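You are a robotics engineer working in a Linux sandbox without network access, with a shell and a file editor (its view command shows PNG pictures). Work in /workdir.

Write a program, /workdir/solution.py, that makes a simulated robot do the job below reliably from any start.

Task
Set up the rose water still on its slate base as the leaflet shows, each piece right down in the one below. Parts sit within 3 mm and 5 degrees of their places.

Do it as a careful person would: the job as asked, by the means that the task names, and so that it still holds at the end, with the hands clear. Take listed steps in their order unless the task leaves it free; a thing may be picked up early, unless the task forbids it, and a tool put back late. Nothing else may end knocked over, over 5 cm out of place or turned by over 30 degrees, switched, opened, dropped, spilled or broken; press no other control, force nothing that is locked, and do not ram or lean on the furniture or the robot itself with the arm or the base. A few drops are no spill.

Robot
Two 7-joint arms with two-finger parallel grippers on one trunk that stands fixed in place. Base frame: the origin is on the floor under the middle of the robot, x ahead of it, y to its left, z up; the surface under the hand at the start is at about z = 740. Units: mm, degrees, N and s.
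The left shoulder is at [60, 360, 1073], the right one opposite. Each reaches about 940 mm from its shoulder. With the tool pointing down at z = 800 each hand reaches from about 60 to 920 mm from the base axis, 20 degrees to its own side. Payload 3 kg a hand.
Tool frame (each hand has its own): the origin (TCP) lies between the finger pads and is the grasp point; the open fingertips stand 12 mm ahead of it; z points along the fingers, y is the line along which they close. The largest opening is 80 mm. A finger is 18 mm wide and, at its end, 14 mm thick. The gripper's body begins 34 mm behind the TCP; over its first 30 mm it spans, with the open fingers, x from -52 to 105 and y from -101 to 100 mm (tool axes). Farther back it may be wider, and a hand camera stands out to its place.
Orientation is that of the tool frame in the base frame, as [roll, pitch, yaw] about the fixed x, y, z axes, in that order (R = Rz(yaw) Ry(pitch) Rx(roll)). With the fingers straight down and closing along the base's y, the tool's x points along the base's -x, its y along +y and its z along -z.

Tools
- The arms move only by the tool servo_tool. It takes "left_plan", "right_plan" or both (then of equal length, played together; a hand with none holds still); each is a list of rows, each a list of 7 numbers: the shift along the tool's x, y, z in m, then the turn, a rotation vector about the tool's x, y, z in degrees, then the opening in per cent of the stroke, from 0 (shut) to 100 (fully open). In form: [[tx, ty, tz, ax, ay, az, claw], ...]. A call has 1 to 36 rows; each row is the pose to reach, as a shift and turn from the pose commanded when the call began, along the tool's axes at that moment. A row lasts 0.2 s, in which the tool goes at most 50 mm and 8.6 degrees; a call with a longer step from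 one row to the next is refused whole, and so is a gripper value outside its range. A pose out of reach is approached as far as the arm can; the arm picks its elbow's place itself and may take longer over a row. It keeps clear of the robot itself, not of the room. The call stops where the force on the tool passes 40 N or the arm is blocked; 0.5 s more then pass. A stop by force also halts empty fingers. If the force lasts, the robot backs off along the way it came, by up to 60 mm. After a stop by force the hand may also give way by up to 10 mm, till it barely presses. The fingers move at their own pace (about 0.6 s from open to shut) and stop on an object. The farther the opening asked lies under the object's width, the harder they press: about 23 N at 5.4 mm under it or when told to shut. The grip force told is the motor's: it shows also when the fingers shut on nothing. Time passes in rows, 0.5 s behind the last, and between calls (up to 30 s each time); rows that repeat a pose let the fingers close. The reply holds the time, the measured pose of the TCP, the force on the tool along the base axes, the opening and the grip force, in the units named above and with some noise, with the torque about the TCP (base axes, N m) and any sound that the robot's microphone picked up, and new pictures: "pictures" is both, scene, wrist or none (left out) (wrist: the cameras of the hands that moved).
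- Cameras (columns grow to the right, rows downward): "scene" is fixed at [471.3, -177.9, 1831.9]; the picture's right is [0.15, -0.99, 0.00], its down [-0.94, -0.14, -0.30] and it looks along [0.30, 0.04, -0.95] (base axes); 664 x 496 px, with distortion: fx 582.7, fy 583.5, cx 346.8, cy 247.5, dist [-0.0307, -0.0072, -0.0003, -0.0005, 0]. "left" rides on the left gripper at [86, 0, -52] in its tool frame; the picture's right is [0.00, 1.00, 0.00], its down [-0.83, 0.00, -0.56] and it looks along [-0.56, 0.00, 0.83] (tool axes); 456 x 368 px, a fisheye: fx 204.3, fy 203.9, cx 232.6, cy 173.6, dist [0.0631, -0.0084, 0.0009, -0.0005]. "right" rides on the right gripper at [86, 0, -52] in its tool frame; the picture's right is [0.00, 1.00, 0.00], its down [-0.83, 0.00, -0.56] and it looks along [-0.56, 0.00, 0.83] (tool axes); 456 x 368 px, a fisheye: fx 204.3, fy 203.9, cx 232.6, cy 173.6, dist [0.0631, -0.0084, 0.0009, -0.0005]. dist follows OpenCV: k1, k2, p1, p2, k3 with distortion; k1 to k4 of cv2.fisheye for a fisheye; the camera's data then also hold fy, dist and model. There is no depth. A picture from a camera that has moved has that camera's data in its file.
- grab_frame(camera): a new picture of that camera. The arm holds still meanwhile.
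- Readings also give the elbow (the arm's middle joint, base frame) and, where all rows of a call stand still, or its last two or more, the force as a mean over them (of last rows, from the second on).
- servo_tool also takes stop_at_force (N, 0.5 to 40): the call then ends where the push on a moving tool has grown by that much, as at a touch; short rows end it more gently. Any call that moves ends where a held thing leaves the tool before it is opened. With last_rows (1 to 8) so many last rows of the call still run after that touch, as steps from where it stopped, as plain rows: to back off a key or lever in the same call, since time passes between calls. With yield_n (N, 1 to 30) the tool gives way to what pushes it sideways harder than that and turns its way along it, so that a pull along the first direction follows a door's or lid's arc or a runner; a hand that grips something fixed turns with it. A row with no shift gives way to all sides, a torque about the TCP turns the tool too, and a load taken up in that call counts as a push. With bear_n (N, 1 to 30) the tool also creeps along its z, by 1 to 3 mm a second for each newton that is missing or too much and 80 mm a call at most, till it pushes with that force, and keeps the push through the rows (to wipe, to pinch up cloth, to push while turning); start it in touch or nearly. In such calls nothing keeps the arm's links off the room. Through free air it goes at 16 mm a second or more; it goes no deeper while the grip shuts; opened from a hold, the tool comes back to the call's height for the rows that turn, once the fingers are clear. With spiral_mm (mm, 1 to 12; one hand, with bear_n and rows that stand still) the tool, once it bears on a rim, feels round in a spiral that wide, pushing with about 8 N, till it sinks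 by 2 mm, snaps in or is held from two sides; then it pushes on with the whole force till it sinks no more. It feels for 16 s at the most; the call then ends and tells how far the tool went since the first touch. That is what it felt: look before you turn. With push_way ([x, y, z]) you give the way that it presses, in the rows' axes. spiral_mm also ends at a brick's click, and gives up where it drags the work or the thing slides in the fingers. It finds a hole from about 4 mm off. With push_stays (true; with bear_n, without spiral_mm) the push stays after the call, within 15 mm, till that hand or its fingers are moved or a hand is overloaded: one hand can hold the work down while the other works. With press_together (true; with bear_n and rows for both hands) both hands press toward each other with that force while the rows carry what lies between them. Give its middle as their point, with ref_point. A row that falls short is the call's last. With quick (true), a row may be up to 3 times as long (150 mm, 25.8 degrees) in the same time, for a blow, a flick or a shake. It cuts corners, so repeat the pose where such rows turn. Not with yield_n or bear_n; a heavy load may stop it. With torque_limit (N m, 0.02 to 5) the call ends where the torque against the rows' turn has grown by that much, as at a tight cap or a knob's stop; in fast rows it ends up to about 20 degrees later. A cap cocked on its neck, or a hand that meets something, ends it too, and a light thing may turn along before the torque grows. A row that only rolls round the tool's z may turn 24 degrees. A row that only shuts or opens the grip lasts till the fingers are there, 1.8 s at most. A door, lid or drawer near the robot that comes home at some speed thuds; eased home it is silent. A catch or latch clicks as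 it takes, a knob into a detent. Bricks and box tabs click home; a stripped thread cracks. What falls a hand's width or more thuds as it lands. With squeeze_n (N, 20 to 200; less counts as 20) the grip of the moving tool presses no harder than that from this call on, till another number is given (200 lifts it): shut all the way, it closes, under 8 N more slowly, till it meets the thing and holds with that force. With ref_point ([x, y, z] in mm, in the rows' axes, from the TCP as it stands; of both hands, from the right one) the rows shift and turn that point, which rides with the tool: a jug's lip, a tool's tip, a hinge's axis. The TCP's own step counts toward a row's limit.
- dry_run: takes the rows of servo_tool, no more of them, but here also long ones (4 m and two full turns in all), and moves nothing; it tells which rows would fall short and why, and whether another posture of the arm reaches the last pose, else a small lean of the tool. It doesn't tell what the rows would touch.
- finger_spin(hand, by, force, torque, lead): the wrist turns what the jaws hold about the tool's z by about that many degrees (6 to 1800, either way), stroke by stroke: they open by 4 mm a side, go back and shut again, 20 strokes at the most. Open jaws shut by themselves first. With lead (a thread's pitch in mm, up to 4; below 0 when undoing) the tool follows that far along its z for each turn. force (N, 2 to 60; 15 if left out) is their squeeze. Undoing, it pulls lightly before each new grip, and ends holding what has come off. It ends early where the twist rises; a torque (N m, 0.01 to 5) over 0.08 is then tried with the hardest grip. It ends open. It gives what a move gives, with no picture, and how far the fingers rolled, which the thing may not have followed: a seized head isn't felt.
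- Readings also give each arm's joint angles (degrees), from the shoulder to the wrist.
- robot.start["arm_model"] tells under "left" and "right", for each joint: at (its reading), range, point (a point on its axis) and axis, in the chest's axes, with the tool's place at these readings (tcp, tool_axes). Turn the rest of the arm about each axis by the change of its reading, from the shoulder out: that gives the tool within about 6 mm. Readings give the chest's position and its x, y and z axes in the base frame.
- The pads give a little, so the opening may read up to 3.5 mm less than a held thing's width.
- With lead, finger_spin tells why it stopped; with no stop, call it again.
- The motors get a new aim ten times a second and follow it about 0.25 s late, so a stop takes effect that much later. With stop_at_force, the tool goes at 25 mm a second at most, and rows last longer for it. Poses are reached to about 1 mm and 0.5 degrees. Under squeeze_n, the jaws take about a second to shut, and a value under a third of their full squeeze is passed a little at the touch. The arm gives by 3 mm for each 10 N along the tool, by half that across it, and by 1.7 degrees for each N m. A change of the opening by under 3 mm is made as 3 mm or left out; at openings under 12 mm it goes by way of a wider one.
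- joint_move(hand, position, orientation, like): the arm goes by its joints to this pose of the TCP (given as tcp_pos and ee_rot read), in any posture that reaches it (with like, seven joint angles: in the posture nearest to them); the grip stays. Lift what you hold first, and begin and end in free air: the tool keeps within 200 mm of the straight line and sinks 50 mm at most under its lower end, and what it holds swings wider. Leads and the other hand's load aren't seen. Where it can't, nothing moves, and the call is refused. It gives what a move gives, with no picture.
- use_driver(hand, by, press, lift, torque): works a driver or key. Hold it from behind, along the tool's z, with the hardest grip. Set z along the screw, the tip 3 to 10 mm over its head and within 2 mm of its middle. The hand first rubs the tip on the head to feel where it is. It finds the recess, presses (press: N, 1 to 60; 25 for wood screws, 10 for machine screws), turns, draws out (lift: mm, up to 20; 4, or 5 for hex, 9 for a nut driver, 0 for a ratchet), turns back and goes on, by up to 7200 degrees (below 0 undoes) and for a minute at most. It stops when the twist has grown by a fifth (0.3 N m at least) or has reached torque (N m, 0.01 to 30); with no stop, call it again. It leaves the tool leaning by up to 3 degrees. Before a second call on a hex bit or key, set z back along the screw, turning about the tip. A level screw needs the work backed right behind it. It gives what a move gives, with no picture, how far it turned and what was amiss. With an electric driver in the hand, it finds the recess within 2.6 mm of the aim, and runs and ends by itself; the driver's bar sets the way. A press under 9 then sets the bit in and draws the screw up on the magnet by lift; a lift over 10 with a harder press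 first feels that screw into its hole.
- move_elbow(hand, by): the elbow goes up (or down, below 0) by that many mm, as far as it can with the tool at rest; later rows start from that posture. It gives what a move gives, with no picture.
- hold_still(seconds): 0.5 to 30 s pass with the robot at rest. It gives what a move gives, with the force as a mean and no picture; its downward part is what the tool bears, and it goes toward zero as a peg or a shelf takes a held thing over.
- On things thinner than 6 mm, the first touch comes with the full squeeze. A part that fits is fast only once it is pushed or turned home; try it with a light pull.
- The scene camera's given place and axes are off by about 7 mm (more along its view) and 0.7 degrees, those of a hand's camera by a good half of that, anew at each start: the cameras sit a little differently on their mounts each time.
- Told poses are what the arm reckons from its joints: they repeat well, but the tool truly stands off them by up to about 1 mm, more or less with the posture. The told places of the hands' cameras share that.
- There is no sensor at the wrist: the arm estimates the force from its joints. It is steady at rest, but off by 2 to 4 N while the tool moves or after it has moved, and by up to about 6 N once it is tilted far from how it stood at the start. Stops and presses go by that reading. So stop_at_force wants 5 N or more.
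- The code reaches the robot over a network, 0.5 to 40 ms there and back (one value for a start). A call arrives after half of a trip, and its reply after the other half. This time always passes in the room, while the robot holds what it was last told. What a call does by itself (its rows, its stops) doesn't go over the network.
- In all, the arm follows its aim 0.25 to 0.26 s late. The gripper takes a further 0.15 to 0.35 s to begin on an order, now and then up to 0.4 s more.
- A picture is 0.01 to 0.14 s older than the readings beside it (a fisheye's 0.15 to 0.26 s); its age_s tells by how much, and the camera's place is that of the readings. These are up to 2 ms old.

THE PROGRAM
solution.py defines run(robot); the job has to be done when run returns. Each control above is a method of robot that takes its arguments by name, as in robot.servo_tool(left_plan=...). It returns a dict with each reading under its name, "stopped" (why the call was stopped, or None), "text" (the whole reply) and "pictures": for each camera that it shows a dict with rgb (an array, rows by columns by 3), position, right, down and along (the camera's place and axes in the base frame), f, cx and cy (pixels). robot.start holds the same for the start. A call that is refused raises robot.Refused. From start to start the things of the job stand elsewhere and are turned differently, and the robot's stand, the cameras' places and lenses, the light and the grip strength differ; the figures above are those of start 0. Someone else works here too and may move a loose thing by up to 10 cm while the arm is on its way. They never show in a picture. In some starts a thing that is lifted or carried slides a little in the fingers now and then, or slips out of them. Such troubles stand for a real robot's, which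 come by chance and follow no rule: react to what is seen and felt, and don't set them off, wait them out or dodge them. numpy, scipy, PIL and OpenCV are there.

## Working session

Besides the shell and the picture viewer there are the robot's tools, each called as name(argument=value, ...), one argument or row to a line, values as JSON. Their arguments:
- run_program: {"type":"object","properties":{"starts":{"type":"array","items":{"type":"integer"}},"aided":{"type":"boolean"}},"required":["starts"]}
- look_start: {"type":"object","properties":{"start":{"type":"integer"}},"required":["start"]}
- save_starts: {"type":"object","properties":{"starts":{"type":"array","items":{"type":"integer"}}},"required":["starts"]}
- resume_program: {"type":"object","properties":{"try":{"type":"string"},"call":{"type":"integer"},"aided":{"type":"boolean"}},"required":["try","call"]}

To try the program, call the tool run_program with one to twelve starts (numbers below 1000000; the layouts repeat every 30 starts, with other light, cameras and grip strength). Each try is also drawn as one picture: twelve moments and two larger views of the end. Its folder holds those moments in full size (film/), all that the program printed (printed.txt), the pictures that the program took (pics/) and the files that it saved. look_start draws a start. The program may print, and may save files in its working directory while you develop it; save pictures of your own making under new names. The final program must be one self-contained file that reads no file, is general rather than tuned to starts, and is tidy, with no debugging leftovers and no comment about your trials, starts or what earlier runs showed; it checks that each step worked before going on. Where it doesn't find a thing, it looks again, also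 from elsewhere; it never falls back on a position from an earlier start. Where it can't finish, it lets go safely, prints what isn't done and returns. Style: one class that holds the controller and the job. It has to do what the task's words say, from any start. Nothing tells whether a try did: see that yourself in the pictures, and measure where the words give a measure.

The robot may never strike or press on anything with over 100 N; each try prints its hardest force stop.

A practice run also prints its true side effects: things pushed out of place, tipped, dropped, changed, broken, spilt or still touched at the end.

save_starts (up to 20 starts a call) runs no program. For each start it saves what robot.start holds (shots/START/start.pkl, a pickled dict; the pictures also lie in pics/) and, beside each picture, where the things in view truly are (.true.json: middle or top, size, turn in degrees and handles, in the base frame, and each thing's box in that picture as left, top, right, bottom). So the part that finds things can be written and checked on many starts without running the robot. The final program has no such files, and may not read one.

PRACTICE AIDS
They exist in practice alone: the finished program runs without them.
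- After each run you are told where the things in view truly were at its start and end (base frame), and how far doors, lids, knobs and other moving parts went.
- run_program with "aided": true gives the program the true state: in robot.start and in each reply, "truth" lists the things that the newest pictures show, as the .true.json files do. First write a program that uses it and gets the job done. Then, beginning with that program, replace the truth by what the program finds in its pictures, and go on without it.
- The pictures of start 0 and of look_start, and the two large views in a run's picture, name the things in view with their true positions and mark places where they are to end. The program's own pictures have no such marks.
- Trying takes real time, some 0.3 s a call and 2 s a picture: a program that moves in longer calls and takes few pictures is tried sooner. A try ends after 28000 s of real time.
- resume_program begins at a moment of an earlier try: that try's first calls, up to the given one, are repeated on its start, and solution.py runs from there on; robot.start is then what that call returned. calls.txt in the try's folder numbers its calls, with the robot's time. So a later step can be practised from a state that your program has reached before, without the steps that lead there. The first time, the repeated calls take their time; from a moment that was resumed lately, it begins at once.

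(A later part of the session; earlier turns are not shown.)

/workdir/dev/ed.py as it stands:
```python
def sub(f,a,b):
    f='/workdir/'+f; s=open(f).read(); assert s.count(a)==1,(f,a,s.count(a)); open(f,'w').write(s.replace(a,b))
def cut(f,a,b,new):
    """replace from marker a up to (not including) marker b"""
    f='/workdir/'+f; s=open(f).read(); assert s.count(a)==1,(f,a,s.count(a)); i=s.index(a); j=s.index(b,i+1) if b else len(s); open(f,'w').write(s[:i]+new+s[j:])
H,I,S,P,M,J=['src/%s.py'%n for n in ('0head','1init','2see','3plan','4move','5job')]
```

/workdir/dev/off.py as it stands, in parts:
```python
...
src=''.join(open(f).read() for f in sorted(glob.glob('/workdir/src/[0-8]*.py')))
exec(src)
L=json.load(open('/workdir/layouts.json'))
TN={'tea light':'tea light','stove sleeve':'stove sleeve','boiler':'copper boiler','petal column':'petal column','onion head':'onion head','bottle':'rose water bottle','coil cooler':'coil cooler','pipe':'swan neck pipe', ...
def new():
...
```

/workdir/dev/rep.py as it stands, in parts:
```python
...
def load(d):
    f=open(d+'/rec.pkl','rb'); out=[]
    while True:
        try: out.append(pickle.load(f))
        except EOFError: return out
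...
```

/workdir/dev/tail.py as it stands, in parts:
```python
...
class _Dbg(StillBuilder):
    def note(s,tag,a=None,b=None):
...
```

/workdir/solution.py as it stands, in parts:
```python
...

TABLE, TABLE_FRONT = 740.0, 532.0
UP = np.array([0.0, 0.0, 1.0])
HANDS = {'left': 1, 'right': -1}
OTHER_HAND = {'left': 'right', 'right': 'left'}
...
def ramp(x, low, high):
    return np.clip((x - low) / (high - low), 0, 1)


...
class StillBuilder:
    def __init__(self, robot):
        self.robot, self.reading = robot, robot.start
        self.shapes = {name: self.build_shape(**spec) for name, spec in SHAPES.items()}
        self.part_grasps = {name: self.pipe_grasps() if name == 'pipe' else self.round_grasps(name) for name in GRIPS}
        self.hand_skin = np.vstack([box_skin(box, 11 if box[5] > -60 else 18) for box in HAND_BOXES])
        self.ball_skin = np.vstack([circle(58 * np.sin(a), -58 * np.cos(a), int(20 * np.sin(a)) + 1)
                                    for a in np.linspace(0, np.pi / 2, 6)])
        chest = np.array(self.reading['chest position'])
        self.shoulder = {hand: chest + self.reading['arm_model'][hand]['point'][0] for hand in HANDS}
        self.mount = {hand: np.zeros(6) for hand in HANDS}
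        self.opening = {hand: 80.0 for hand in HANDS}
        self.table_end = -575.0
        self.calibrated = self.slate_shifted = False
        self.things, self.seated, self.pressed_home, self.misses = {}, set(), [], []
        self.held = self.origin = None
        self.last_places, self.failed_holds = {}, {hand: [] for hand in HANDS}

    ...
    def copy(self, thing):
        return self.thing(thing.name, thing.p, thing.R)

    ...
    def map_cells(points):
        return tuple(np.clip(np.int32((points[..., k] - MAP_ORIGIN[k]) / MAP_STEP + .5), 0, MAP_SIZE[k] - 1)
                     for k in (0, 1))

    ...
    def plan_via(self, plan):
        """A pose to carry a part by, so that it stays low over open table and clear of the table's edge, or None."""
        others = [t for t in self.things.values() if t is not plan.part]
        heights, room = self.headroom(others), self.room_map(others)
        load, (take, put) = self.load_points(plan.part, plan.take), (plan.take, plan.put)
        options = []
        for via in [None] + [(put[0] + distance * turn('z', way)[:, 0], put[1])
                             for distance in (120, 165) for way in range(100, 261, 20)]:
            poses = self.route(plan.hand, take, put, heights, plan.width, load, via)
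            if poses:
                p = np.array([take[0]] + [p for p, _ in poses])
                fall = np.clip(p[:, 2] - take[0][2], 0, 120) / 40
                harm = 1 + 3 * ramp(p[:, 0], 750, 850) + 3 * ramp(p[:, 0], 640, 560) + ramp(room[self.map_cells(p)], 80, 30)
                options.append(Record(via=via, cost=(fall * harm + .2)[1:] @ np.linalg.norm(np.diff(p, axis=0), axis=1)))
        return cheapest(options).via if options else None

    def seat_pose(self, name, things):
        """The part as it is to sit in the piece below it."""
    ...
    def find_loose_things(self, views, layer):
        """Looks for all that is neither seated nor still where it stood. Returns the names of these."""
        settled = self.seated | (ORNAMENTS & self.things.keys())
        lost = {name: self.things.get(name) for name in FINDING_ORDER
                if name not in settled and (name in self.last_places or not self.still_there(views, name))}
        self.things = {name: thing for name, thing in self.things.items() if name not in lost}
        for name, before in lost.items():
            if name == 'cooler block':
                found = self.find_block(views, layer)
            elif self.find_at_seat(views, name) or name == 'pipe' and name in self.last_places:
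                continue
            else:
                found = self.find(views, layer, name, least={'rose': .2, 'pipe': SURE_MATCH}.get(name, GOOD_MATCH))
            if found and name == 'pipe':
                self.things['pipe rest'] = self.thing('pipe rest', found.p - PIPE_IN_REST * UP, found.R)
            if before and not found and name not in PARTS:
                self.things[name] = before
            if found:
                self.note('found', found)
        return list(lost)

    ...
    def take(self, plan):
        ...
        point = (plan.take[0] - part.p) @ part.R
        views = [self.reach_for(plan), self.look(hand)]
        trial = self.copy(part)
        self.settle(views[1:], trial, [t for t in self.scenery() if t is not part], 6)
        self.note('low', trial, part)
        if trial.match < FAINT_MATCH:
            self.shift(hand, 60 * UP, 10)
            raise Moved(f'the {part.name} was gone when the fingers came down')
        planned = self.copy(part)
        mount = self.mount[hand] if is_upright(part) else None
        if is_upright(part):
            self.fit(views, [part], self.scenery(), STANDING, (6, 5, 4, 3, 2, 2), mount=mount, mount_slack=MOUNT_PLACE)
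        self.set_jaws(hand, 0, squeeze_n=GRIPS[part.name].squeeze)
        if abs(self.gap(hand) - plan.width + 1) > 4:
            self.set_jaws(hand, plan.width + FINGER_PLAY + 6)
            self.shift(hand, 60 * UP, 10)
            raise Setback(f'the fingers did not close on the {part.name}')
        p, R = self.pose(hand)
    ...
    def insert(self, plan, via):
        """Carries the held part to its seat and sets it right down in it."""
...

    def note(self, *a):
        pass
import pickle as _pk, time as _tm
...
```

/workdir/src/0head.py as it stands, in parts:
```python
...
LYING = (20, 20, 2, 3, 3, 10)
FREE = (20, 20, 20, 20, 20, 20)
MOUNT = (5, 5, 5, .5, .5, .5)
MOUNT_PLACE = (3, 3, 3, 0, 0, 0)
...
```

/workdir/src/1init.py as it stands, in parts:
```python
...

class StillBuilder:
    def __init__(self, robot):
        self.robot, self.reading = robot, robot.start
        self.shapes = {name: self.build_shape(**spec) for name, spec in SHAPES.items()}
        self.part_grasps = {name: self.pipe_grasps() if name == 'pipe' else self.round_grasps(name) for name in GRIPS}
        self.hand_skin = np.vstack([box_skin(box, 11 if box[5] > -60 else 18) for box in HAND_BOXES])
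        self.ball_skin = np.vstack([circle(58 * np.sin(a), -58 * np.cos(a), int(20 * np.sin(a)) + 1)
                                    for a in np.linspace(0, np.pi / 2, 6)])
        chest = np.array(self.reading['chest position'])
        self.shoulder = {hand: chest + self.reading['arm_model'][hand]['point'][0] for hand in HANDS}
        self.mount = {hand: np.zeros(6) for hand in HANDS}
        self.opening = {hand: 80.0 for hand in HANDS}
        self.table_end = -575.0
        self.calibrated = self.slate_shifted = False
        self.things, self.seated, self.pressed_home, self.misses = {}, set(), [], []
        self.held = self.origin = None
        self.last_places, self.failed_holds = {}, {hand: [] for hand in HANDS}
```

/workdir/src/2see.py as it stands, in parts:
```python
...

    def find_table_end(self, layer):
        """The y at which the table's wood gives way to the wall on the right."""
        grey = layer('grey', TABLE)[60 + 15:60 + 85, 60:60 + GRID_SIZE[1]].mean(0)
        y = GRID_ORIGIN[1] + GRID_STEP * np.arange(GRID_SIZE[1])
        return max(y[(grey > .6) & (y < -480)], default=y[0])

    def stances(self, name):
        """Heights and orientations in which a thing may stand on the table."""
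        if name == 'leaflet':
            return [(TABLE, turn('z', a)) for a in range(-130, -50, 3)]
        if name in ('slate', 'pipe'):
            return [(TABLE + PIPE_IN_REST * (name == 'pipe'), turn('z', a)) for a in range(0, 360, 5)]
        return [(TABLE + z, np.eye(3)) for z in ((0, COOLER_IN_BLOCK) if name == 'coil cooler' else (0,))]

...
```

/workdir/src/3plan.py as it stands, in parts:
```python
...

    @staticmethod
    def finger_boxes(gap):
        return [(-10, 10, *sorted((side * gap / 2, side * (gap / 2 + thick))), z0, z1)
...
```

```bash
cd /workdir; sed -n '/168\/63/,/189\/68/p' runs/029_start17/log.txt | cut -c1-260; cd dev; python3 - <<'EOF'
from rep import *
rec=load('/workdir/runs/029_start17')
for n in range(176,186):
    nm,kw,r=rec[n]
    if nm=='grab_frame': print(n,'look'); continue
    print(n,nm,{k:v for k,v in kw.items() if 'plan' not in k},len(kw.get('left_plan',[])),np.round(kw.get('left_plan',[[0]])[-1],3),r['left_tcp_pos'],r['left_ee_rot'],r['left_contact_force'],r['left_finger_gap'],str(r['stopped'])[:60])
EOF
```

```text
168/63  282s petal  close  [740.1 162.7 767.4] m0.45 axis [39.0 41.9 0.9]
168/63  282s petal  close  [741.7 163.3 767.8] m0.56 axis [38.7 42.2 1.3]
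168/63  282s petal  fallen [741.7 163.3 767.8] m0.56 axis [38.7 42.2 1.3]
168/63  282s petal  plan   [741.7 163.3 767.8] left lean 20 cost 18.4 yaw -136->-23 [580.0 180.0 740.0]
172/64  298s petal  hover  d[-1.5 -2.6 -1.1] r[-0.2 0.2 0.3] m0.57 n325
174/65  306s petal  low    d[-1.3 -2.2 0.5] r[0.9 -0.8 1.2] m0.55 n177
176/66  308s petal  grip   d[0.1 -0.1 0.1] r[0.0 -0.0 -0.0] m0.43 n163 at[740.3 160.5 766.8] gap 58.6 80.0 F 31 0
179/67  314s petal  load   d[0.9 -0.4 0.8] r[0.2 0.4 0.0] m0.66 n157
   call 182 stopped in row 1 (left hand): the force on the tool passed its limit at 40 N (the readings are from after the stop); the commanded pose is now the mea
183/67  324s petal  plan   [580.0 180.0 740.0] right lean 6 cost 0.2 yaw 36->36 
189/68  337s petal  hover  d[-5.3 3.0 -0.0] r[0.0 -0.0 0.0] m0.58 n297
176 look
177 servo_tool {} 6 [-0.01  0.   -0.01  0.   -0.   -0.    0.  ] [773.9, 197.3, 783.6] [167.2, 16.6, 43.5] [2.4, 0.6, 1.7] 58.6 None
178 servo_tool {} 23 [  -0.16   -0.14   -0.02   43.27   57.15 -107.64    0.  ] [562.7, 186.6, 821.1] [179.4, -52.2, 156.6] [0.0, 2.9, -1.4] 58.6 None
179 look
180 servo_tool {'stop_at_force': 8} 5 [-0.01  0.    0.01  0.21 -0.83  0.64  0.  ] [562.1, 188.3, 811.0] [-179.2, -51.6, 155.5] [0.2, 3.3, 0.9] 58.6 None
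181 servo_tool {'stop_at_force': 6} 23 [-0.02  0.    0.01  0.    0.    0.    0.  ] [561.7, 188.3, 793.7] [-179.2, -51.6, 155.5] [-0.9, 1.6, 1.8] 58.6 stopped in row 21 (left hand): the force on the tool changed
182 servo_tool {} 2 [ 0.  0.  0.  0.  0.  0. 92.] [561.6, 188.4, 793.5] [-179.2, -51.6, 155.5] [0.9, 0.2, 1.5] 73.6 stopped in row 1 (left hand): the force on the tool passed i
183 servo_tool {} 7 [ 0.04 -0.   -0.03  0.    0.    0.   92.  ] [561.9, 188.4, 843.4] [-179.2, -51.6, 155.5] [1.1, 2.7, -0.4] 73.6 None
184 servo_tool {} 16 [  0.33   0.22   0.03  19.85 -45.06 -38.15  92.  ] [442.5, 480.4, 1086.6] [-179.9, -4.6, -162.0] [-0.1, 1.6, 0.8] 73.6 None
185 joint_move {'hand': 'left', 'position': [442.5, 480.4, 1086.6], 'like': [17.53477205202259, -34.6, 0.0, 138.7, 0.0, 73.5, 21.4], 'orientation': [-179.9, -4.6, -162.0]} 0 [0] [442.2, 480.7, 1086.4] [-179.8, -4.6, -162.0] [2.0, 1.4, 2.8] 73.6 None
```

```bash
cd /workdir; python3 - <<'EOF'
import sys; sys.path.insert(0,'/workdir/dev')
from ed import *
sub(J,"""            if found:
                self.note('found', found)
""","""            if found: self.note('found', found)
""")
sub(J,"""        planned = self.copy(part)
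        mount = self""","""        planned = self.copy(part)  # dev
        mount = self""")
cut(J,"\n    def note(self",None,"")
sub(P,"""                harm = 1 + 3 * ramp(p[:, 0], 750, 850) + 3 * ramp(p[:, 0], 640, 560) + ramp(room[self.map_cells(p)], 80, 30)
                options.append(Record(via=via, cost=(fall * harm + .2)[1:] @ np.linalg.norm(np.diff(p, axis=0), axis=1)))
""","""                harm = 1 + 3 * ramp(p[:, 0], 750, 850) + 3 * ramp(p[:, 0], 640, 560)
                harm += ramp(room[self.map_cells(p)], 80, 30)
                steps = np.linalg.norm(np.diff(p, axis=0), axis=1)
                options.append(Record(via=via, cost=(fall * harm + .2)[1:] @ steps))
""")
sub(I,"self.table_end = -575.0","self.table_end = UNSEEN_RIGHT")
sub(H,"TABLE, TABLE_FRONT = 740.0, 532.0\n","TABLE, TABLE_FRONT = 740.0, 532.0\nUNSEEN_RIGHT = -575.0  # The arms keep left of this y till the table's right end has been seen.\n")
open('/workdir/dev/tail.py','a').write('')
EOF
cat > mk.sh <<'EOF'
#!/bin/bash
cd /workdir
if [ "$1" = final ]; then cat src/[0-9]*.py | grep -v -e 'self\.note(' -e '# dev$' > solution.py; else cat src/[0-8]*.py dev/tail.py > solution.py; fi
python3 -c "import ast;ast.parse(open('solution.py').read())" && wc -l solution.py
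EOF
printf '\n\n' | cat - src/9run.py > /tmp/9 && mv /tmp/9 src/9run.py; ./mk.sh final; awk 'length>120{print FILENAME": "FNR": "length}' solution.py; python3 -m pyflakes solution.py 2>&1 | head; python3 -m pycodestyle --max-line-length=120 solution.py 2>&1 | head; python3 - <<'EOF'
import re,ast
s=open('/workdir/solution.py').read(); t=ast.parse(s)
names=set()
for n in ast.walk(t):
    if isinstance(n,ast.FunctionDef): names.add(n.name)
for n in t.body:
    if isinstance(n,ast.Assign):
        for x in ast.walk(n.targets[0]):
            if isinstance(x,ast.Name): names.add(x.id)
names|=set(re.findall(r'self\.(\w+)',s))
print([n for n in names if len(re.findall(r'\b%s\b'%n,s))<2])
# unused locals / args
for f in ast.walk(t):
    if isinstance(f,ast.FunctionDef):
        st={x.id for x in ast.walk(f) if isinstance(x,ast.Name) and isinstance(x.ctx,ast.Store)}|{a.arg for a in f.args.args}
        ld={x.id for x in ast.walk(f) if isinstance(x,ast.Name) and isinstance(x.ctx,ast.Load)}
        if st-ld-{'_'}: print(f.name,st-ld-{'_'})
L=s.split('\n')
for i,l in enumerate(L):
    if (l.startswith('    def ') or l.startswith('    # ---') or l.startswith('    @')) and L[i-1].strip() and not L[i-1].startswith(('    @','class')): print('no blank',i+1,l)
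print(s[-200:])
EOF
grep -n "#" solution.py | grep -v -- "-----" | cut -c1-140
```

```text
1955 solution.py
python3.13: No module named pyflakes
python3.13: No module named pycodestyle
['FREE', '__init__']
find_table_end {'self'}
stances {'self'}

                break
        self.retire()
        print(f'Not done: {", ".join(self.remaining())}.' if self.remaining() else 'The still is set up.')


def run(robot):
    StillBuilder(robot).run()

17:UNSEEN_RIGHT = -575.0  # The arms keep left of this y till the table's right end has been seen.
22:# Shapes in their own frame, with the origin under the middle of the foot.
23:#   rims: visible circles (r, z); walls: outlines (r, z) that show as silhouettes;
24:#   solid: opaque sections (r, z); boxes: (x0, x1, y0, y1, z0, z1); tube: centre line (x, z);
25:#   rings: (colour, weight, r, z) and marks: (colour, weight, xs, ys, z) are colour probes.
103:# The leaflet's order. For each part: the piece that it goes into, the height of its foot over that
104:# piece's foot, and how deep it goes in.
111:# Heights and widths at which a thing is gripped, the surest first; further ones for a thing that has fallen or is
112:# hemmed in; the hardest squeeze for it in N.
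123:# For each part: the tilt from which it settles upright when let go, those in which it lies on the table, and those
124:# in which it may come to rest against other things.
136:# Places on the pipe for the fingers, each with the way that the tube runs there.
152:# Offsets along and across the camera's view at which a part that does not go in is tried.
156:# The hand behind the fingers, as boxes in the tool frame.
162:# Grid of the obstacles' height map: first cell, spacing, cells along x and y.
165:# Grid of the colour search: first cell, spacing, cells along x and y.
168:# Standard deviations of a fit: shifts along, then turns about the three axes.
```

```bash
cd /workdir; python3 - <<'EOF'
import sys; sys.path.insert(0,'/workdir/dev')
from ed import *
sub(H,"FREE = (20, 20, 20, 20, 20, 20)\n","")
sub(S,"    def find_table_end(self, layer):","    @staticmethod\n    def find_table_end(layer):")
sub(S,"    def stances(self, name):","    @staticmethod\n    def stances(name):")
sub(I,"class StillBuilder:\n",'''class StillBuilder:
    """Finds the parts, plans each transfer for either hand, carries it out and checks it."""

''')
sub('dev/off.py',"exec(src)\n","exec(src)\nStillBuilder.note=lambda *a:None\n")
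EOF
./mk.sh; cp -r src /tmp/src_030
```

```text
2004 solution.py
```

run_program(
  starts=[120,121,122,123,124,125,126,127,128,129,130,131],
)

```text
start 120: the program ran to its end; ended at 535 s after 256 calls; force stops 0; side effects: none; picture: runs/030_start120/film.png
truly, at the start (base frame, mm): slate base middle [863.0, -39.0, 754.0], turned -170.0 degrees; tea light middle [636.0, -148.0, 748.0], turned -158.0 degrees; stove sleeve middle [747.0, 160.0, 762.0], turned 144.0 degrees; copper boiler middle [627.0, 76.0, 786.0], turned 87.0 degrees; petal column middle [639.0, 222.0, 768.0], turned 140.0 degrees; onion head middle [842.0, 280.0, 770.0], turned 29.0 degrees; rose water bottle middle [614.0, -402.0, 782.0], turned -39.0 degrees; coil cooler middle [719.0, -178.0, 792.0], turned -118.0 degrees; swan neck pipe middle [780.0, -368.0, 802.0], turned -96.0 degrees; cooler block middle [630.0, -285.0, 753.0], turned -90.0 degrees; pipe rest middle [780.0, -368.0, 777.0], turned -96.0 degrees; name plate middle [660.0, 400.0, 765.0], turned -90.0 degrees; plate block middle [660.0, 400.0, 750.0], turned -90.0 degrees; rose head middle [651.0, 506.0, 788.0], turned -50.0 degrees; glass dome middle [800.0, 455.0, 822.0], turned -90.0 degrees; rose block middle [650.0, 505.0, 755.0], turned -90.0 degrees
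truly, at the end (base frame, mm): slate base middle [825.0, -31.0, 754.0], turned 177.0 degrees; stove sleeve middle [881.0, -33.0, 778.0], turned -180.0 degrees; copper boiler middle [881.0, -34.0, 839.0], turned 75.0 degrees; petal column middle [881.0, -34.0, 903.0], turned 116.0 degrees; onion head middle [880.0, -33.0, 951.0], turned 5.0 degrees; rose water bottle middle [760.0, -27.0, 798.0], turned -39.0 degrees; coil cooler middle [760.0, -27.0, 877.0], turned -66.0 degrees; swan neck pipe middle [820.0, -31.0, 966.0], turned 178.0 degrees; rose head middle [651.0, 506.0, 788.0], turned -50.0 degrees; cooler block middle [630.0, -285.0, 753.0], turned -90.0 degrees; rose block middle [650.0, 505.0, 755.0], turned -90.0 degrees; name plate middle [660.0, 400.0, 765.0], turned -90.0 degrees; plate block middle [660.0, 400.0, 750.0], turned -90.0 degrees
Setback: not found: coil cooler.
The still is set up.

start 121: the program ran to its end; ended at 378 s after 212 calls; force stops 0; side effects: none; picture: runs/030_start121/film.png
truly, at the start (base frame, mm): slate base middle [756.0, -1.0, 754.0], turned -84.0 degrees; tea light middle [869.0, 221.0, 748.0], turned -127.0 degrees; stove sleeve middle [660.0, 222.0, 762.0], turned 35.0 degrees; copper boiler middle [666.0, 370.0, 786.0], turned -20.0 degrees; petal column middle [773.0, 247.0, 768.0], turned -163.0 degrees; onion head middle [815.0, 383.0, 770.0], turned -60.0 degrees; rose water bottle middle [914.0, -143.0, 782.0], turned -170.0 degrees; coil cooler middle [603.0, -321.0, 792.0], turned -154.0 degrees; swan neck pipe middle [744.0, -235.0, 802.0], turned -87.0 degrees; cooler block middle [630.0, -185.0, 753.0], turned -90.0 degrees; pipe rest middle [744.0, -235.0, 777.0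], turned -87.0 degrees; name plate middle [660.0, 500.0, 765.0], turned -90.0 degrees; plate block middle [660.0, 500.0, 750.0], turned -90.0 degrees
truly, at the end (base frame, mm): slate base middle [756.0, -1.0, 754.0], turned -84.0 degrees; stove sleeve middle [751.0, 53.0, 778.0], turned 36.0 degrees; copper boiler middle [751.0, 54.0, 839.0], turned -20.0 degrees; petal column middle [751.0, 54.0, 903.0], turned -163.0 degrees; onion head middle [751.0, 54.0, 951.0], turned -61.0 degrees; rose water bottle middle [764.0, -66.0, 798.0], turned -146.0 degrees; coil cooler middle [764.0, -66.0, 877.0], turned -154.0 degrees; swan neck pipe middle [758.0, -6.0, 966.0], turned -83.0 degrees; rose head middle [651.0, 606.0, 788.0], turned -50.0 degrees; name plate middle [660.0, 500.0, 765.0], turned -90.0 degrees; plate block middle [660.0, 500.0, 750.0], turned -90.0 degrees; rose block middle [650.0, 605.0, 755.0], turned -90.0 degrees; cooler block middle [630.0, -185.0, 753.0], turned -90.0 degrees
Setback: the onion head slipped out of the fingers.
The still is set up.

start 122: the program ran to its end; ended at 347 s after 206 calls; force stops 0; side effects: none; picture: runs/030_start122/film.png
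truly, at the start (base frame, mm): slate base middle [780.0, 50.0, 754.0], turned -80.0 degrees; tea light middle [611.0, 99.0, 748.0], turned 102.0 degrees; stove sleeve middle [632.0, 180.0, 762.0], turned 136.0 degrees; copper boiler middle [661.0, 370.0, 786.0], turned 132.0 degrees; petal column middle [802.0, 274.0, 768.0], turned 165.0 degrees; onion head middle [907.0, 307.0, 770.0], turned 162.0 degrees; rose water bottle middle [640.0, 15.0, 782.0], turned -112.0 degrees; coil cooler middle [653.0, -163.0, 802.0], turned -129.0 degrees; swan neck pipe middle [768.0, -192.0, 802.0], turned -96.0 degrees; cooler block middle [653.0, -163.0, 753.0], turned -129.0 degrees; pipe rest middle [768.0, -192.0, 777.0], turned -96.0 degrees; name plate middle [660.0, 550.0, 765.0], turned -90.0 degrees; plate block middle [660.0, 550.0, 750.0], turned -90.0 degrees; rose head middle [651.0, 656.0, 788.0], turned -50.0 degrees; glass dome middle [800.0, 605.0, 822.0], turned -90.0 degrees; rose block middle [650.0, 655.0, 755.0], turned -90.0 degrees
truly, at the end (base frame, mm): slate base middle [780.0, 50.0, 754.0], turned -80.0 degrees; stove sleeve middle [770.0, 104.0, 778.0], turned 136.0 degrees; copper boiler middle [771.0, 104.0, 839.0], turned 132.0 degrees; petal column middle [770.0, 104.0, 903.0], turned 164.0 degrees; onion head middle [771.0, 104.0, 951.0], turned 150.0 degrees; rose water bottle middle [790.0, -13.0, 798.0], turned -109.0 degrees; coil cooler middle [790.0, -14.0, 877.0], turned -105.0 degrees; swan neck pipe middle [780.0, 44.0, 966.0], turned -81.0 degrees; name plate middle [660.0, 550.0, 765.0], turned -90.0 degrees; plate block middle [660.0, 550.0, 750.0], turned -90.0 degrees; rose block middle [650.0, 655.0, 755.0], turned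 -90.0 degrees; cooler block middle [653.0, -163.0, 753.0], turned -129.0 degrees
Setback: the boiler is not where it was.
The still is set up.

start 123: the program ran to its end; ended at 414 s after 233 calls; force stops 0; side effects: none; picture: runs/030_start123/film.png
truly, at the start (base frame, mm): slate base middle [745.0, 105.0, 754.0], turned -90.0 degrees; tea light middle [577.0, 286.0, 748.0], turned -159.0 degrees; stove sleeve middle [619.0, 110.0, 762.0], turned 34.0 degrees; copper boiler middle [684.0, 352.0, 786.0], turned 50.0 degrees; petal column middle [876.0, 175.0, 768.0], turned -159.0 degrees; onion head middle [864.0, 345.0, 770.0], turned -87.0 degrees; rose water bottle middle [583.0, -222.0, 782.0], turned 87.0 degrees; coil cooler middle [885.0, 67.0, 792.0], turned -103.0 degrees; swan neck pipe middle [726.0, -175.0, 802.0], turned -96.0 degrees; cooler block middle [630.0, -85.0, 753.0], turned -90.0 degrees; pipe rest middle [726.0, -174.0, 777.0], turned -96.0 degrees; leaflet middle [946.0, -243.0, 873.0], turned -88.0 degrees; name plate middle [660.0, 600.0, 765.0], turned -90.0 degrees; plate block middle [660.0, 600.0, 750.0], turned -90.0 degrees
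truly, at the end (base frame, mm): slate base middle [745.0, 105.0, 754.0], turned -90.0 degrees; stove sleeve middle [746.0, 160.0, 778.0], turned 33.0 degrees; copper boiler middle [745.0, 160.0, 839.0], turned 50.0 degrees; petal column middle [746.0, 161.0, 903.0], turned -158.0 degrees; onion head middle [745.0, 162.0, 951.0], turned -87.0 degrees; rose water bottle middle [746.0, 41.0, 798.0], turned 86.0 degrees; coil cooler middle [746.0, 41.0, 877.0], turned -104.0 degrees; swan neck pipe middle [746.0, 101.0, 966.0], turned -90.0 degrees; name plate middle [660.0, 600.0, 765.0], turned -90.0 degrees; plate block middle [660.0, 600.0, 750.0], turned -90.0 degrees; rose block middle [650.0, 705.0, 755.0], turned -90.0 degrees
Setback: the hand met something on its way down to the stove sleeve.
The still is set up.

start 124: the program ran to its end; ended at 406 s after 220 calls; force stops 0; side effects: none; picture: runs/030_start124/film.png
truly, at the start (base frame, mm): slate base middle [727.0, 127.0, 754.0], turned -96.0 degrees; tea light middle [877.0, 199.0, 748.0], turned 24.0 degrees; stove sleeve middle [591.0, 233.0, 762.0], turned -45.0 degrees; copper boiler middle [603.0, 345.0, 786.0], turned 79.0 degrees; petal column middle [909.0, 301.0, 768.0], turned 93.0 degrees; onion head middle [777.0, 318.0, 770.0], turned 104.0 degrees; rose water bottle middle [590.0, 41.0, 782.0], turned -25.0 degrees; coil cooler middle [601.0, 135.0, 792.0], turned 3.0 degrees; swan neck pipe middle [776.0, -137.0, 802.0], turned -109.0 degrees; cooler block middle [630.0, -85.0, 753.0], turned -90.0 degrees; pipe rest middle [776.0, -137.0, 777.0], turned -109.0 degrees; leaflet middle [948.0, -61.0, 873.0], turned -89.0 degrees
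truly, at the end (base frame, mm): slate base middle [727.0, 127.0, 754.0], turned -96.0 degrees; stove sleeve middle [732.0, 182.0, 778.0], turned -9.0 degrees; copper boiler middle [733.0, 181.0, 839.0], turned 79.0 degrees; petal column middle [733.0, 182.0, 903.0], turned 104.0 degrees; onion head middle [733.0, 182.0, 951.0], turned 104.0 degrees; rose water bottle middle [722.0, 62.0, 798.0], turned -25.0 degrees; coil cooler middle [721.0, 62.0, 877.0], turned -33.0 degrees; swan neck pipe middle [727.0, 122.0, 966.0], turned -95.0 degrees; rose head middle [651.0, 706.0, 788.0], turned -50.0 degrees; name plate middle [660.0, 600.0, 765.0], turned -90.0 degrees; plate block middle [660.0, 600.0, 750.0], turned -90.0 degrees; rose block middle [650.0, 705.0, 755.0], turned -90.0 degrees
The still is set up.

start 125: the program ran to its end; ended at 465 s after 247 calls; force stops 0; side effects: none; picture: runs/030_start125/film.png
truly, at the start (base frame, mm): slate base middle [764.0, 134.0, 754.0], turned -13.0 degrees; tea light middle [550.0, 161.0, 748.0], turned 140.0 degrees; stove sleeve middle [603.0, 314.0, 762.0], turned 94.0 degrees; copper boiler middle [698.0, 482.0, 786.0], turned -165.0 degrees; petal column middle [727.0, 306.0, 768.0], turned 103.0 degrees; onion head middle [833.0, 406.0, 770.0], turned -146.0 degrees; rose water bottle middle [570.0, 34.0, 782.0], turned 128.0 degrees; coil cooler middle [841.0, -84.0, 792.0], turned -23.0 degrees; swan neck pipe middle [727.0, -160.0, 802.0], turned -105.0 degrees; cooler block middle [630.0, -85.0, 753.0], turned -90.0 degrees; rose head middle [651.0, 706.0, 788.0], turned -50.0 degrees; pipe rest middle [727.0, -160.0, 777.0], turned -105.0 degrees; rose block middle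 [650.0, 705.0, 755.0], turned -90.0 degrees; name plate middle [660.0, 600.0, 765.0], turned -90.0 degrees; plate block middle [660.0, 600.0, 750.0], turned -90.0 degrees
truly, at the end (base frame, mm): slate base middle [731.0, 146.0, 754.0], turned -12.0 degrees; stove sleeve middle [677.0, 157.0, 778.0], turned 94.0 degrees; copper boiler middle [677.0, 157.0, 839.0], turned -165.0 degrees; petal column middle [677.0, 157.0, 903.0], turned 103.0 degrees; onion head middle [677.0, 156.0, 951.0], turned -146.0 degrees; rose water bottle middle [795.0, 132.0, 798.0], turned 140.0 degrees; coil cooler middle [795.0, 132.0, 877.0], turned 2.0 degrees; swan neck pipe middle [736.0, 144.0, 966.0], turned -12.0 degrees; rose head middle [651.0, 706.0, 788.0], turned -50.0 degrees; name plate middle [660.0, 600.0, 765.0], turned -90.0 degrees; plate block middle [660.0, 600.0, 750.0], turned -90.0 degrees; rose block middle [650.0, 705.0, 755.0], turned -90.0 degrees
Setback: the tea light was gone when the fingers came down.
The still is set up.

start 126: the program ran to its end; ended at 337 s after 196 calls; force stops 0; side effects: none; picture: runs/030_start126/film.png
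truly, at the start (base frame, mm): slate base middle [736.0, -104.0, 754.0], turned -92.0 degrees; tea light middle [853.0, -94.0, 748.0], turned 100.0 degrees; stove sleeve middle [613.0, -32.0, 762.0], turned -113.0 degrees; copper boiler middle [729.0, 137.0, 786.0], turned -1.0 degrees; petal column middle [846.0, 108.0, 768.0], turned -69.0 degrees; onion head middle [807.0, 281.0, 770.0], turned 36.0 degrees; rose water bottle middle [592.0, -194.0, 782.0], turned 100.0 degrees; coil cooler middle [847.0, -281.0, 792.0], turned 173.0 degrees; swan neck pipe middle [757.0, -364.0, 802.0], turned -88.0 degrees; cooler block middle [630.0, -285.0, 753.0], turned -90.0 degrees; pipe rest middle [757.0, -363.0, 777.0], turned -88.0 degrees; name plate middle [660.0, 400.0, 765.0], turned -90.0 degrees; plate block middle [660.0, 400.0, 750.0], turned -90.0 degrees
truly, at the end (base frame, mm): slate base middle [736.0, -104.0, 754.0], turned -92.0 degrees; stove sleeve middle [738.0, -50.0, 778.0], turned -113.0 degrees; copper boiler middle [738.0, -50.0, 839.0], turned -1.0 degrees; petal column middle [739.0, -50.0, 903.0], turned -68.0 degrees; onion head middle [739.0, -49.0, 951.0], turned 37.0 degrees; rose water bottle middle [734.0, -169.0, 798.0], turned 100.0 degrees; coil cooler middle [734.0, -169.0, 877.0], turned 173.0 degrees; swan neck pipe middle [737.0, -109.0, 966.0], turned -92.0 degrees; rose head middle [651.0, 506.0, 788.0], turned -50.0 degrees; cooler block middle [630.0, -285.0, 753.0], turned -90.0 degrees; rose block middle [650.0, 505.0, 755.0], turned -90.0 degrees; name plate middle [660.0, 400.0, 765.0], turned -90.0 degrees; plate block middle [660.0, 400.0, 750.0], turned -90.0 degrees; pipe rest middle [757.0, -363.0, 777.0],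 turned -88.0 degrees
The still is set up.

start 127: the program ran to its end; ended at 327 s after 192 calls; force stops 0; side effects: none; picture: runs/030_start127/film.png
truly, at the start (base frame, mm): slate base middle [764.0, 93.0, 754.0], turned -87.0 degrees; tea light middle [599.0, 122.0, 748.0], turned 83.0 degrees; stove sleeve middle [609.0, 214.0, 762.0], turned -29.0 degrees; copper boiler middle [677.0, 348.0, 786.0], turned -138.0 degrees; petal column middle [914.0, 206.0, 768.0], turned 118.0 degrees; onion head middle [834.0, 339.0, 770.0], turned -81.0 degrees; rose water bottle middle [648.0, -158.0, 782.0], turned -24.0 degrees; coil cooler middle [619.0, 1.0, 802.0], turned -99.0 degrees; swan neck pipe middle [791.0, -180.0, 802.0], turned -83.0 degrees; cooler block middle [619.0, 1.0, 753.0], turned -99.0 degrees; pipe rest middle [791.0, -179.0, 777.0], turned -83.0 degrees
truly, at the end (base frame, mm): slate base middle [764.0, 93.0, 754.0], turned -87.0 degrees; stove sleeve middle [762.0, 148.0, 778.0], turned -29.0 degrees; copper boiler middle [762.0, 147.0, 839.0], turned -138.0 degrees; petal column middle [761.0, 148.0, 903.0], turned 118.0 degrees; onion head middle [761.0, 148.0, 951.0], turned -80.0 degrees; rose water bottle middle [767.0, 29.0, 798.0], turned -24.0 degrees; coil cooler middle [767.0, 29.0, 877.0], turned -98.0 degrees; swan neck pipe middle [764.0, 88.0, 966.0], turned -87.0 degrees; name plate middle [660.0, 600.0, 765.0], turned -90.0 degrees; plate block middle [660.0, 600.0, 750.0], turned -90.0 degrees; rose block middle [650.0, 705.0, 755.0], turned -90.0 degrees
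The still is set up.

start 128: the program ran to its end; ended at 329 s after 185 calls; force stops 0; side effects: none; picture: runs/030_start128/film.png
truly, at the start (base frame, mm): slate base middle [768.0, -15.0, 754.0], turned -88.0 degrees; tea light middle [735.0, 225.0, 748.0], turned 61.0 degrees; stove sleeve middle [617.0, 143.0, 762.0], turned -54.0 degrees; copper boiler middle [617.0, 283.0, 786.0], turned -126.0 degrees; petal column middle [908.0, 110.0, 768.0], turned -52.0 degrees; onion head middle [780.0, 395.0, 770.0], turned 141.0 degrees; rose water bottle middle [600.0, 31.0, 782.0], turned 101.0 degrees; coil cooler middle [638.0, -163.0, 802.0], turned -95.0 degrees; swan neck pipe middle [749.0, -240.0, 802.0], turned -81.0 degrees; cooler block middle [638.0, -163.0, 753.0], turned -95.0 degrees; pipe rest middle [749.0, -239.0, 777.0], turned -81.0 degrees; name plate middle [660.0, 500.0, 765.0], turned -90.0 degrees; plate block middle [660.0, 500.0, 750.0], turned -90.0 degrees; rose head middle [651.0, 606.0, 788.0], turned -50.0 degrees
truly, at the end (base frame, mm): slate base middle [768.0, -15.0, 754.0], turned -88.0 degrees; stove sleeve middle [767.0, 40.0, 778.0], turned -54.0 degrees; copper boiler middle [766.0, 39.0, 839.0], turned -126.0 degrees; petal column middle [766.0, 40.0, 903.0], turned -39.0 degrees; onion head middle [766.0, 40.0, 951.0], turned 142.0 degrees; rose water bottle middle [771.0, -79.0, 798.0], turned 101.0 degrees; coil cooler middle [772.0, -79.0, 877.0], turned -95.0 degrees; swan neck pipe middle [769.0, -19.0, 966.0], turned -87.0 degrees; rose head middle [651.0, 606.0, 788.0], turned -50.0 degrees; name plate middle [660.0, 500.0, 765.0], turned -90.0 degrees; plate block middle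 [660.0, 500.0, 750.0], turned -90.0 degrees; rose block middle [650.0, 605.0, 755.0], turned -90.0 degrees; cooler block middle [638.0, -163.0, 753.0], turned -95.0 degrees
The still is set up.

start 129: the program ran to its end; ended at 309 s after 180 calls; force stops 0; side effects: none; picture: runs/030_start129/film.png
truly, at the start (base frame, mm): slate base middle [776.0, 10.0, 754.0], turned -90.0 degrees; tea light middle [667.0, 21.0, 748.0], turned -79.0 degrees; stove sleeve middle [622.0, 133.0, 762.0], turned -92.0 degrees; copper boiler middle [641.0, 381.0, 786.0], turned 104.0 degrees; petal column middle [630.0, 209.0, 768.0], turned -90.0 degrees; onion head middle [732.0, 247.0, 770.0], turned -105.0 degrees; rose water bottle middle [575.0, -36.0, 782.0], turned -149.0 degrees; coil cooler middle [833.0, -180.0, 792.0], turned -99.0 degrees; swan neck pipe middle [750.0, -218.0, 802.0], turned -98.0 degrees; cooler block middle [630.0, -185.0, 753.0], turned -90.0 degrees; pipe rest middle [750.0, -218.0, 777.0], turned -98.0 degrees; name plate middle [660.0, 500.0, 765.0], turned -90.0 degrees; plate block middle [660.0, 500.0, 750.0], turned -90.0 degrees; rose head middle [651.0, 606.0, 788.0], turned -50.0 degrees
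truly, at the end (base frame, mm): slate base middle [776.0, 10.0, 754.0], turned -90.0 degrees; stove sleeve middle [775.0, 65.0, 778.0], turned -92.0 degrees; copper boiler middle [775.0, 65.0, 839.0], turned 105.0 degrees; petal column middle [775.0, 65.0, 903.0], turned -90.0 degrees; onion head middle [774.0, 65.0, 951.0], turned -105.0 degrees; rose water bottle middle [777.0, -55.0, 798.0], turned -149.0 degrees; coil cooler middle [776.0, -55.0, 877.0], turned -123.0 degrees; swan neck pipe middle [776.0, 5.0, 966.0], turned -89.0 degrees; rose head middle [651.0, 606.0, 788.0], turned -50.0 degrees; name plate middle [660.0, 500.0, 765.0], turned -90.0 degrees; plate block middle [660.0, 500.0, 750.0], turned -90.0 degrees; rose block middle [650.0, 605.0, 755.0], turned -90.0 degrees; cooler block middle [630.0, -185.0, 753.0], turned -90.0 degrees
The still is set up.

start 130: the program ran to its end; ended at 336 s after 190 calls; force stops 0; side effects: none; picture: runs/030_start130/film.png
truly, at the start (base frame, mm): slate base middle [769.0, 60.0, 754.0], turned 178.0 degrees; tea light middle [590.0, -77.0, 748.0], turned -118.0 degrees; stove sleeve middle [585.0, 111.0, 762.0], turned -149.0 degrees; copper boiler middle [584.0, 243.0, 786.0], turned 3.0 degrees; petal column middle [720.0, 267.0, 768.0], turned 12.0 degrees; onion head middle [623.0, 341.0, 770.0], turned 81.0 degrees; rose water bottle middle [828.0, -102.0, 782.0], turned -100.0 degrees; coil cooler middle [658.0, -186.0, 802.0], turned -78.0 degrees; swan neck pipe middle [755.0, -245.0, 802.0], turned -91.0 degrees; cooler block middle [658.0, -186.0, 753.0], turned -78.0 degrees; pipe rest middle [755.0, -245.0, 777.0], turned -91.0 degrees; name plate middle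 [660.0, 500.0, 765.0], turned -90.0 degrees; plate block middle [660.0, 500.0, 750.0], turned -90.0 degrees; rose head middle [651.0, 606.0, 788.0], turned -50.0 degrees
truly, at the end (base frame, mm): slate base middle [769.0, 60.0, 754.0], turned 178.0 degrees; stove sleeve middle [824.0, 57.0, 778.0], turned -125.0 degrees; copper boiler middle [825.0, 57.0, 839.0], turned 2.0 degrees; petal column middle [824.0, 57.0, 903.0], turned -1.0 degrees; onion head middle [824.0, 57.0, 951.0], turned 69.0 degrees; rose water bottle middle [704.0, 62.0, 798.0], turned -89.0 degrees; coil cooler middle [703.0, 62.0, 877.0], turned -78.0 degrees; swan neck pipe middle [764.0, 59.0, 966.0], turned 178.0 degrees; name plate middle [660.0, 500.0, 765.0], turned -90.0 degrees; plate block middle [660.0, 500.0, 750.0], turned -90.0 degrees; rose block middle [650.0, 605.0, 755.0], turned -90.0 degrees; cooler block middle [658.0, -186.0, 753.0], turned -78.0 degrees
The still is set up.

start 131: the program ran to its end; ended at 410 s after 223 calls; force stops 0; side effects: none; picture: runs/030_start131/film.png
truly, at the start (base frame, mm): slate base middle [831.0, 25.0, 754.0], turned -180.0 degrees; tea light middle [752.0, -95.0, 748.0], turned -27.0 degrees; stove sleeve middle [730.0, 140.0, 762.0], turned 83.0 degrees; copper boiler middle [667.0, 250.0, 786.0], turned 107.0 degrees; petal column middle [836.0, 169.0, 768.0], turned -36.0 degrees; onion head middle [785.0, 333.0, 770.0], turned -76.0 degrees; rose water bottle middle [625.0, 14.0, 782.0], turned 34.0 degrees; coil cooler middle [664.0, -325.0, 792.0], turned -147.0 degrees; swan neck pipe middle [750.0, -235.0, 802.0], turned -90.0 degrees; cooler block middle [630.0, -185.0, 753.0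], turned -90.0 degrees; pipe rest middle [750.0, -235.0, 777.0], turned -90.0 degrees; leaflet middle [951.0, -356.0, 873.0], turned -108.0 degrees
truly, at the end (base frame, mm): slate base middle [794.0, 24.0, 754.0], turned 180.0 degrees; stove sleeve middle [850.0, 24.0, 778.0], turned 70.0 degrees; copper boiler middle [849.0, 24.0, 839.0], turned 96.0 degrees; petal column middle [849.0, 24.0, 903.0], turned -24.0 degrees; onion head middle [849.0, 24.0, 951.0], turned -99.0 degrees; rose water bottle middle [728.0, 25.0, 798.0], turned 34.0 degrees; coil cooler middle [728.0, 25.0, 877.0], turned -147.0 degrees; swan neck pipe middle [789.0, 25.0, 966.0], turned 180.0 degrees; name plate middle [660.0, 500.0, 765.0], turned -90.0 degrees; plate block middle [660.0, 500.0, 750.0], turned -90.0 degrees; rose block middle [650.0, 605.0, 755.0], turned -90.0 degrees; cooler block middle [630.0, -185.0, 753.0], turned -90.0 degrees
Setback: the hand met something on its way down to the petal column.
The still is set up.
```

```bash
cd /workdir; python3 dev/sm.py 030 | cut -c1-140; head -30 runs/030_start120/log.txt | cut -c1-120
```

```text
== 120
 33/14   47s !! not found: coil cooler
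 53/22   79s !! brass 1.79
 60/25   97s !! brass 2.50
 60/25   97s coil c close  [785.4 -260.9 764.9] m0.59 axis [-35.3 45.2 0.5]
 60/25   97s coil c fallen [785.4 -260.9 764.9] m0.59 axis [-35.3 45.2 0.5]
 70/29  146s slate  shift  d[2.2 8.5 0.0] r[-0.0 -0.0 5.8] m0.82 n171
 70/29  146s stove  plan   [748.2 159.6 740.0] left lean -0 cost 17.4 yaw -168->-156 [580.0 -60.0 740.0]
 85/33  186s coil c plan   [785.4 -260.9 764.9] right lean -30 cost 21.5 yaw 133->186 [580.0 -200.0 740.0]
 92/35  213s coil c low    d[-0.5 -1.4 0.1] r[0.7 0.6 -0.2] m0.41 n166
 94/36  215s coil c grip   d[0.5 0.4 0.0] r[-0.0 0.0 0.2] m0.27 n147 at[785.3 -259.4 765.0] gap 73.0 53.4 F 0 33
== 121
   call 116 stopped in row 7 (left hand): the held thing left the tool; the commanded pose is now the measured one
116/44  209s !! the onion head slipped out of the fingers
156/59  283s bottle hover  d[-3.7 0.0 -0.0] r[-0.0 0.0 -0.0] m0.64 n203
158/60  289s bottle low    d[0.5 0.5 -0.0] r[0.0 -0.0 0.0] m0.40 n160
184/70  330s coil c load   d[0.2 0.7 -3.9] r[0.7 -0.4 -0.0] m0.60 n161
202/77  360s pipe   load   d[0.2 -2.6 1.4] r[0.4 -0.0 0.1] m0.73 n332
== 122
 73/28  124s boiler hover  d[-0.6 -7.5 0.0] r[-0.0 0.0 -0.0] m0.23 n213
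 73/28  124s !! the boiler is not where it was
159/62  265s bottle load   d[-0.3 -0.6 -4.1] r[-0.2 0.2 -0.0] m0.60 n141
== 123
 34/14   51s coil c plan   [884.2 66.2 740.0] left lean 30 cost 10.9 yaw -23->-23 [580.0 200.0 740.0]
 73/26  138s !! the hand met something on its way down to the stove sleeve
183/67  324s bottle press  d[0.2 0.0 8.0] r[-0.2 0.2 0.0] m0.60 n132
184/67  327s bottle press2 d[0.2 -0.1 -0.4] r[-0.1 0.0 0.0] m0.60 n132 NOSTOP
== 124
 34/14   51s petal  plan   [909.7 300.9 740.0] left lean -24 cost 16.4 yaw -180->-168 [840.0 460.0 740.0]
 64/24  141s tea li press  d[0.2 1.3 5.2] r[0.1 -0.4 0.0] m0.53 n47
 68/25  147s tea li press  d[0.4 0.6 4.8] r[-0.2 -0.0 0.0] m0.53 n47
 72/26  152s tea li press  d[0.1 -0.0 4.8] r[-0.1 -0.1 0.0] m0.53 n47
 76/27  158s tea li press  d[0.5 0.9 4.0] r[-0.1 -0.3 0.0] m0.53 n47
 80/28  163s tea li press  d[0.1 0.2 5.2] r[-0.2 -0.1 0.0] m0.53 n47
182/66  340s coil c low    d[-1.5 0.6 -0.0] r[0.0 -0.0 -0.0] m0.34 n178
== 125
 47/18  104s slate  shift  d[3.7 -1.7 -0.0] r[0.0 0.0 0.5] m0.92 n96
 47/18  104s coil c plan   [843.3 -84.8 740.0] right lean -12 cost 10.7 yaw 192->192 [580.0 -300.0 740.0]
 69/24  163s tea li low    d[-1.6 -6.1 -0.0] r[0.0 -0.0 -0.0] m0.18 n76
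 70/24  165s !! the tea light was gone when the fingers came down
180/66  344s onion  press2 d[0.2 -0.6 1.7] r[-0.1 -0.4 0.0] m0.47 n135
== 126
186/70  318s pipe   load   d[-0.1 -2.8 1.2] r[0.0 -0.0 0.0] m0.77 n360
== 127
== 128
 33/14   48s petal  plan   [907.8 110.6 740.0] left lean 36 cost 14.9 yaw -13->-3 [840.0 200.0 740.0]
175/67  311s pipe   load   d[-0.0 -3.5 1.6] r[-0.1 0.1 -0.0] m0.76 n332
== 129
132/51  228s bottle press  d[0.6 0.3 9.7] r[-0.4 -0.1 0.0] m0.73 n126
133/51  230s bottle press2 d[0.6 0.4 8.9] r[-0.4 -0.1 0.0] m0.73 n126
158/60  273s pipe   hover  d[1.7 4.3 -0.0] r[0.0 0.0 0.4] m0.81 n155
169/65  291s pipe   load   d[0.7 -1.3 -8.2] r[-0.1 -0.0 0.2] m0.71 n333
== 130
148/56  259s bottle placed d[-0.7 0.4 4.0] r[-0.7 1.7 0.0] m0.75 n189 at[702.8 62.2 760.0]
== 131
 46/18   92s slate  shift  d[3.9 -0.2 0.0] r[-0.0 -0.0 -0.5] m0.76 n168
106/38  210s !! the hand met something on its way down to the petal column
160/59  297s onion  load   d[0.3 0.6 -6.1] r[0.2 -0.2 0.0] m0.68 n176
212/78  392s pipe   load   d[0.8 -0.9 -7.4] r[0.1 -0.4 -0.1] m0.74 n333
 33/14   47s slate  there  d[-0.1 0.7 0.0] r[-0.0 -0.0 0.2] m0.78 n600
 33/14   47s boiler found  [627.8 76.3 740.0] m0.68 axis [-0.0 -0.0 57.3]
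 33/14   47s onion  found  [843.0 279.3 740.0] m0.59 axis [0.0 -0.0 57.3]
 33/14   47s rose   found  [656.8 502.9 740.0] m0.31 axis [0.0 0.0 57.3]
 33/14   47s petal  found  [639.6 221.5 740.0] m0.62 axis [0.0 -0.0 57.3]
 33/14   47s pipe   found  [781.9 -368.3 752.0] m0.71 axis [-0.0 -0.0 57.3]
 33/14   47s stove  found  [748.2 159.6 740.0] m0.69 axis [-0.0 0.0 57.3]
 33/14   47s tea li found  [637.2 -147.7 740.0] m0.67 axis [-0.0 -0.0 57.3]
 33/14   47s bottle found  [615.4 -403.5 740.0] m0.55 axis [-0.0 0.0 57.3]
 33/14   47s glass  found  [800.4 454.5 740.0] m0.60 axis [-0.0 0.0 57.3]
 33/14   47s cooler found  [631.1 -285.1 740.0] m0.64 axis [-0.0 0.0 57.3]
 33/14   47s !! not found: coil cooler
 53/22   79s slate  there  d[-0.0 -0.1 0.0] r[-0.0 0.0 0.3] m0.79 n643
 53/22   79s boiler there  d[-0.0 -0.3 0.0] r[-0.0 0.0 -0.0] m0.69 n565
 53/22   79s onion  there  d[0.7 0.5 -0.0] r[0.0 -0.0 -0.0] m0.62 n577
 53/22   79s petal  there  d[0.1 -0.3 -0.0] r[0.0 -0.0 -0.0] m0.61 n948
 53/22   79s pipe   there  d[-0.0 0.1 0.0] r[-0.0 0.0 -0.0] m0.76 n594
 53/22   79s stove  there  d[0.4 -0.6 -0.0] r[-0.0 -0.0 -0.0] m0.68 n695
 53/22   79s tea li there  d[0.1 0.3 -0.0] r[0.0 -0.0 -0.0] m0.72 n248
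 53/22   79s bottle there  d[-0.2 -0.1 0.0] r[-0.0 0.0 -0.0] m0.56 n394
 53/22   79s cooler there  d[0.1 0.1 -0.0] r[-0.0 -0.0 0.3] m0.66 n365
 53/22   79s !! brass 1.79
 60/25   97s !! brass 2.50
 60/25   97s coil c close  [785.4 -260.9 764.9] m0.59 axis [-35.3 45.2 0.5]
 60/25   97s coil c fallen [785.4 -260.9 764.9] m0.59 axis [-35.3 45.2 0.5]
 62/26  131s large  hover  d[-0.1 0.9 -0.0] r[0.0 -0.0 -0.0] m0.92 n148
 64/27  137s large  low    d[0.4 0.4 -0.0] r[-0.0 0.0 0.0] m0.82 n148
 66/28  139s large  grip   d[0.3 0.1 0.1] r[-0.0 0.0 0.0] m0.71 n117 at[799.8 -49.0 756.1] gap 80.0 62.3 F 0 32
 70/29  146s slate  shift  d[2.2 8.5 0.0] r[-0.0 -0.0 5.8] m0.82 n171
 70/29  146s stove  plan   [748.2 159.6 740.0] left lean -0 cost 17.4 yaw -168->-156 [580.0 -60.0 740.0]
```

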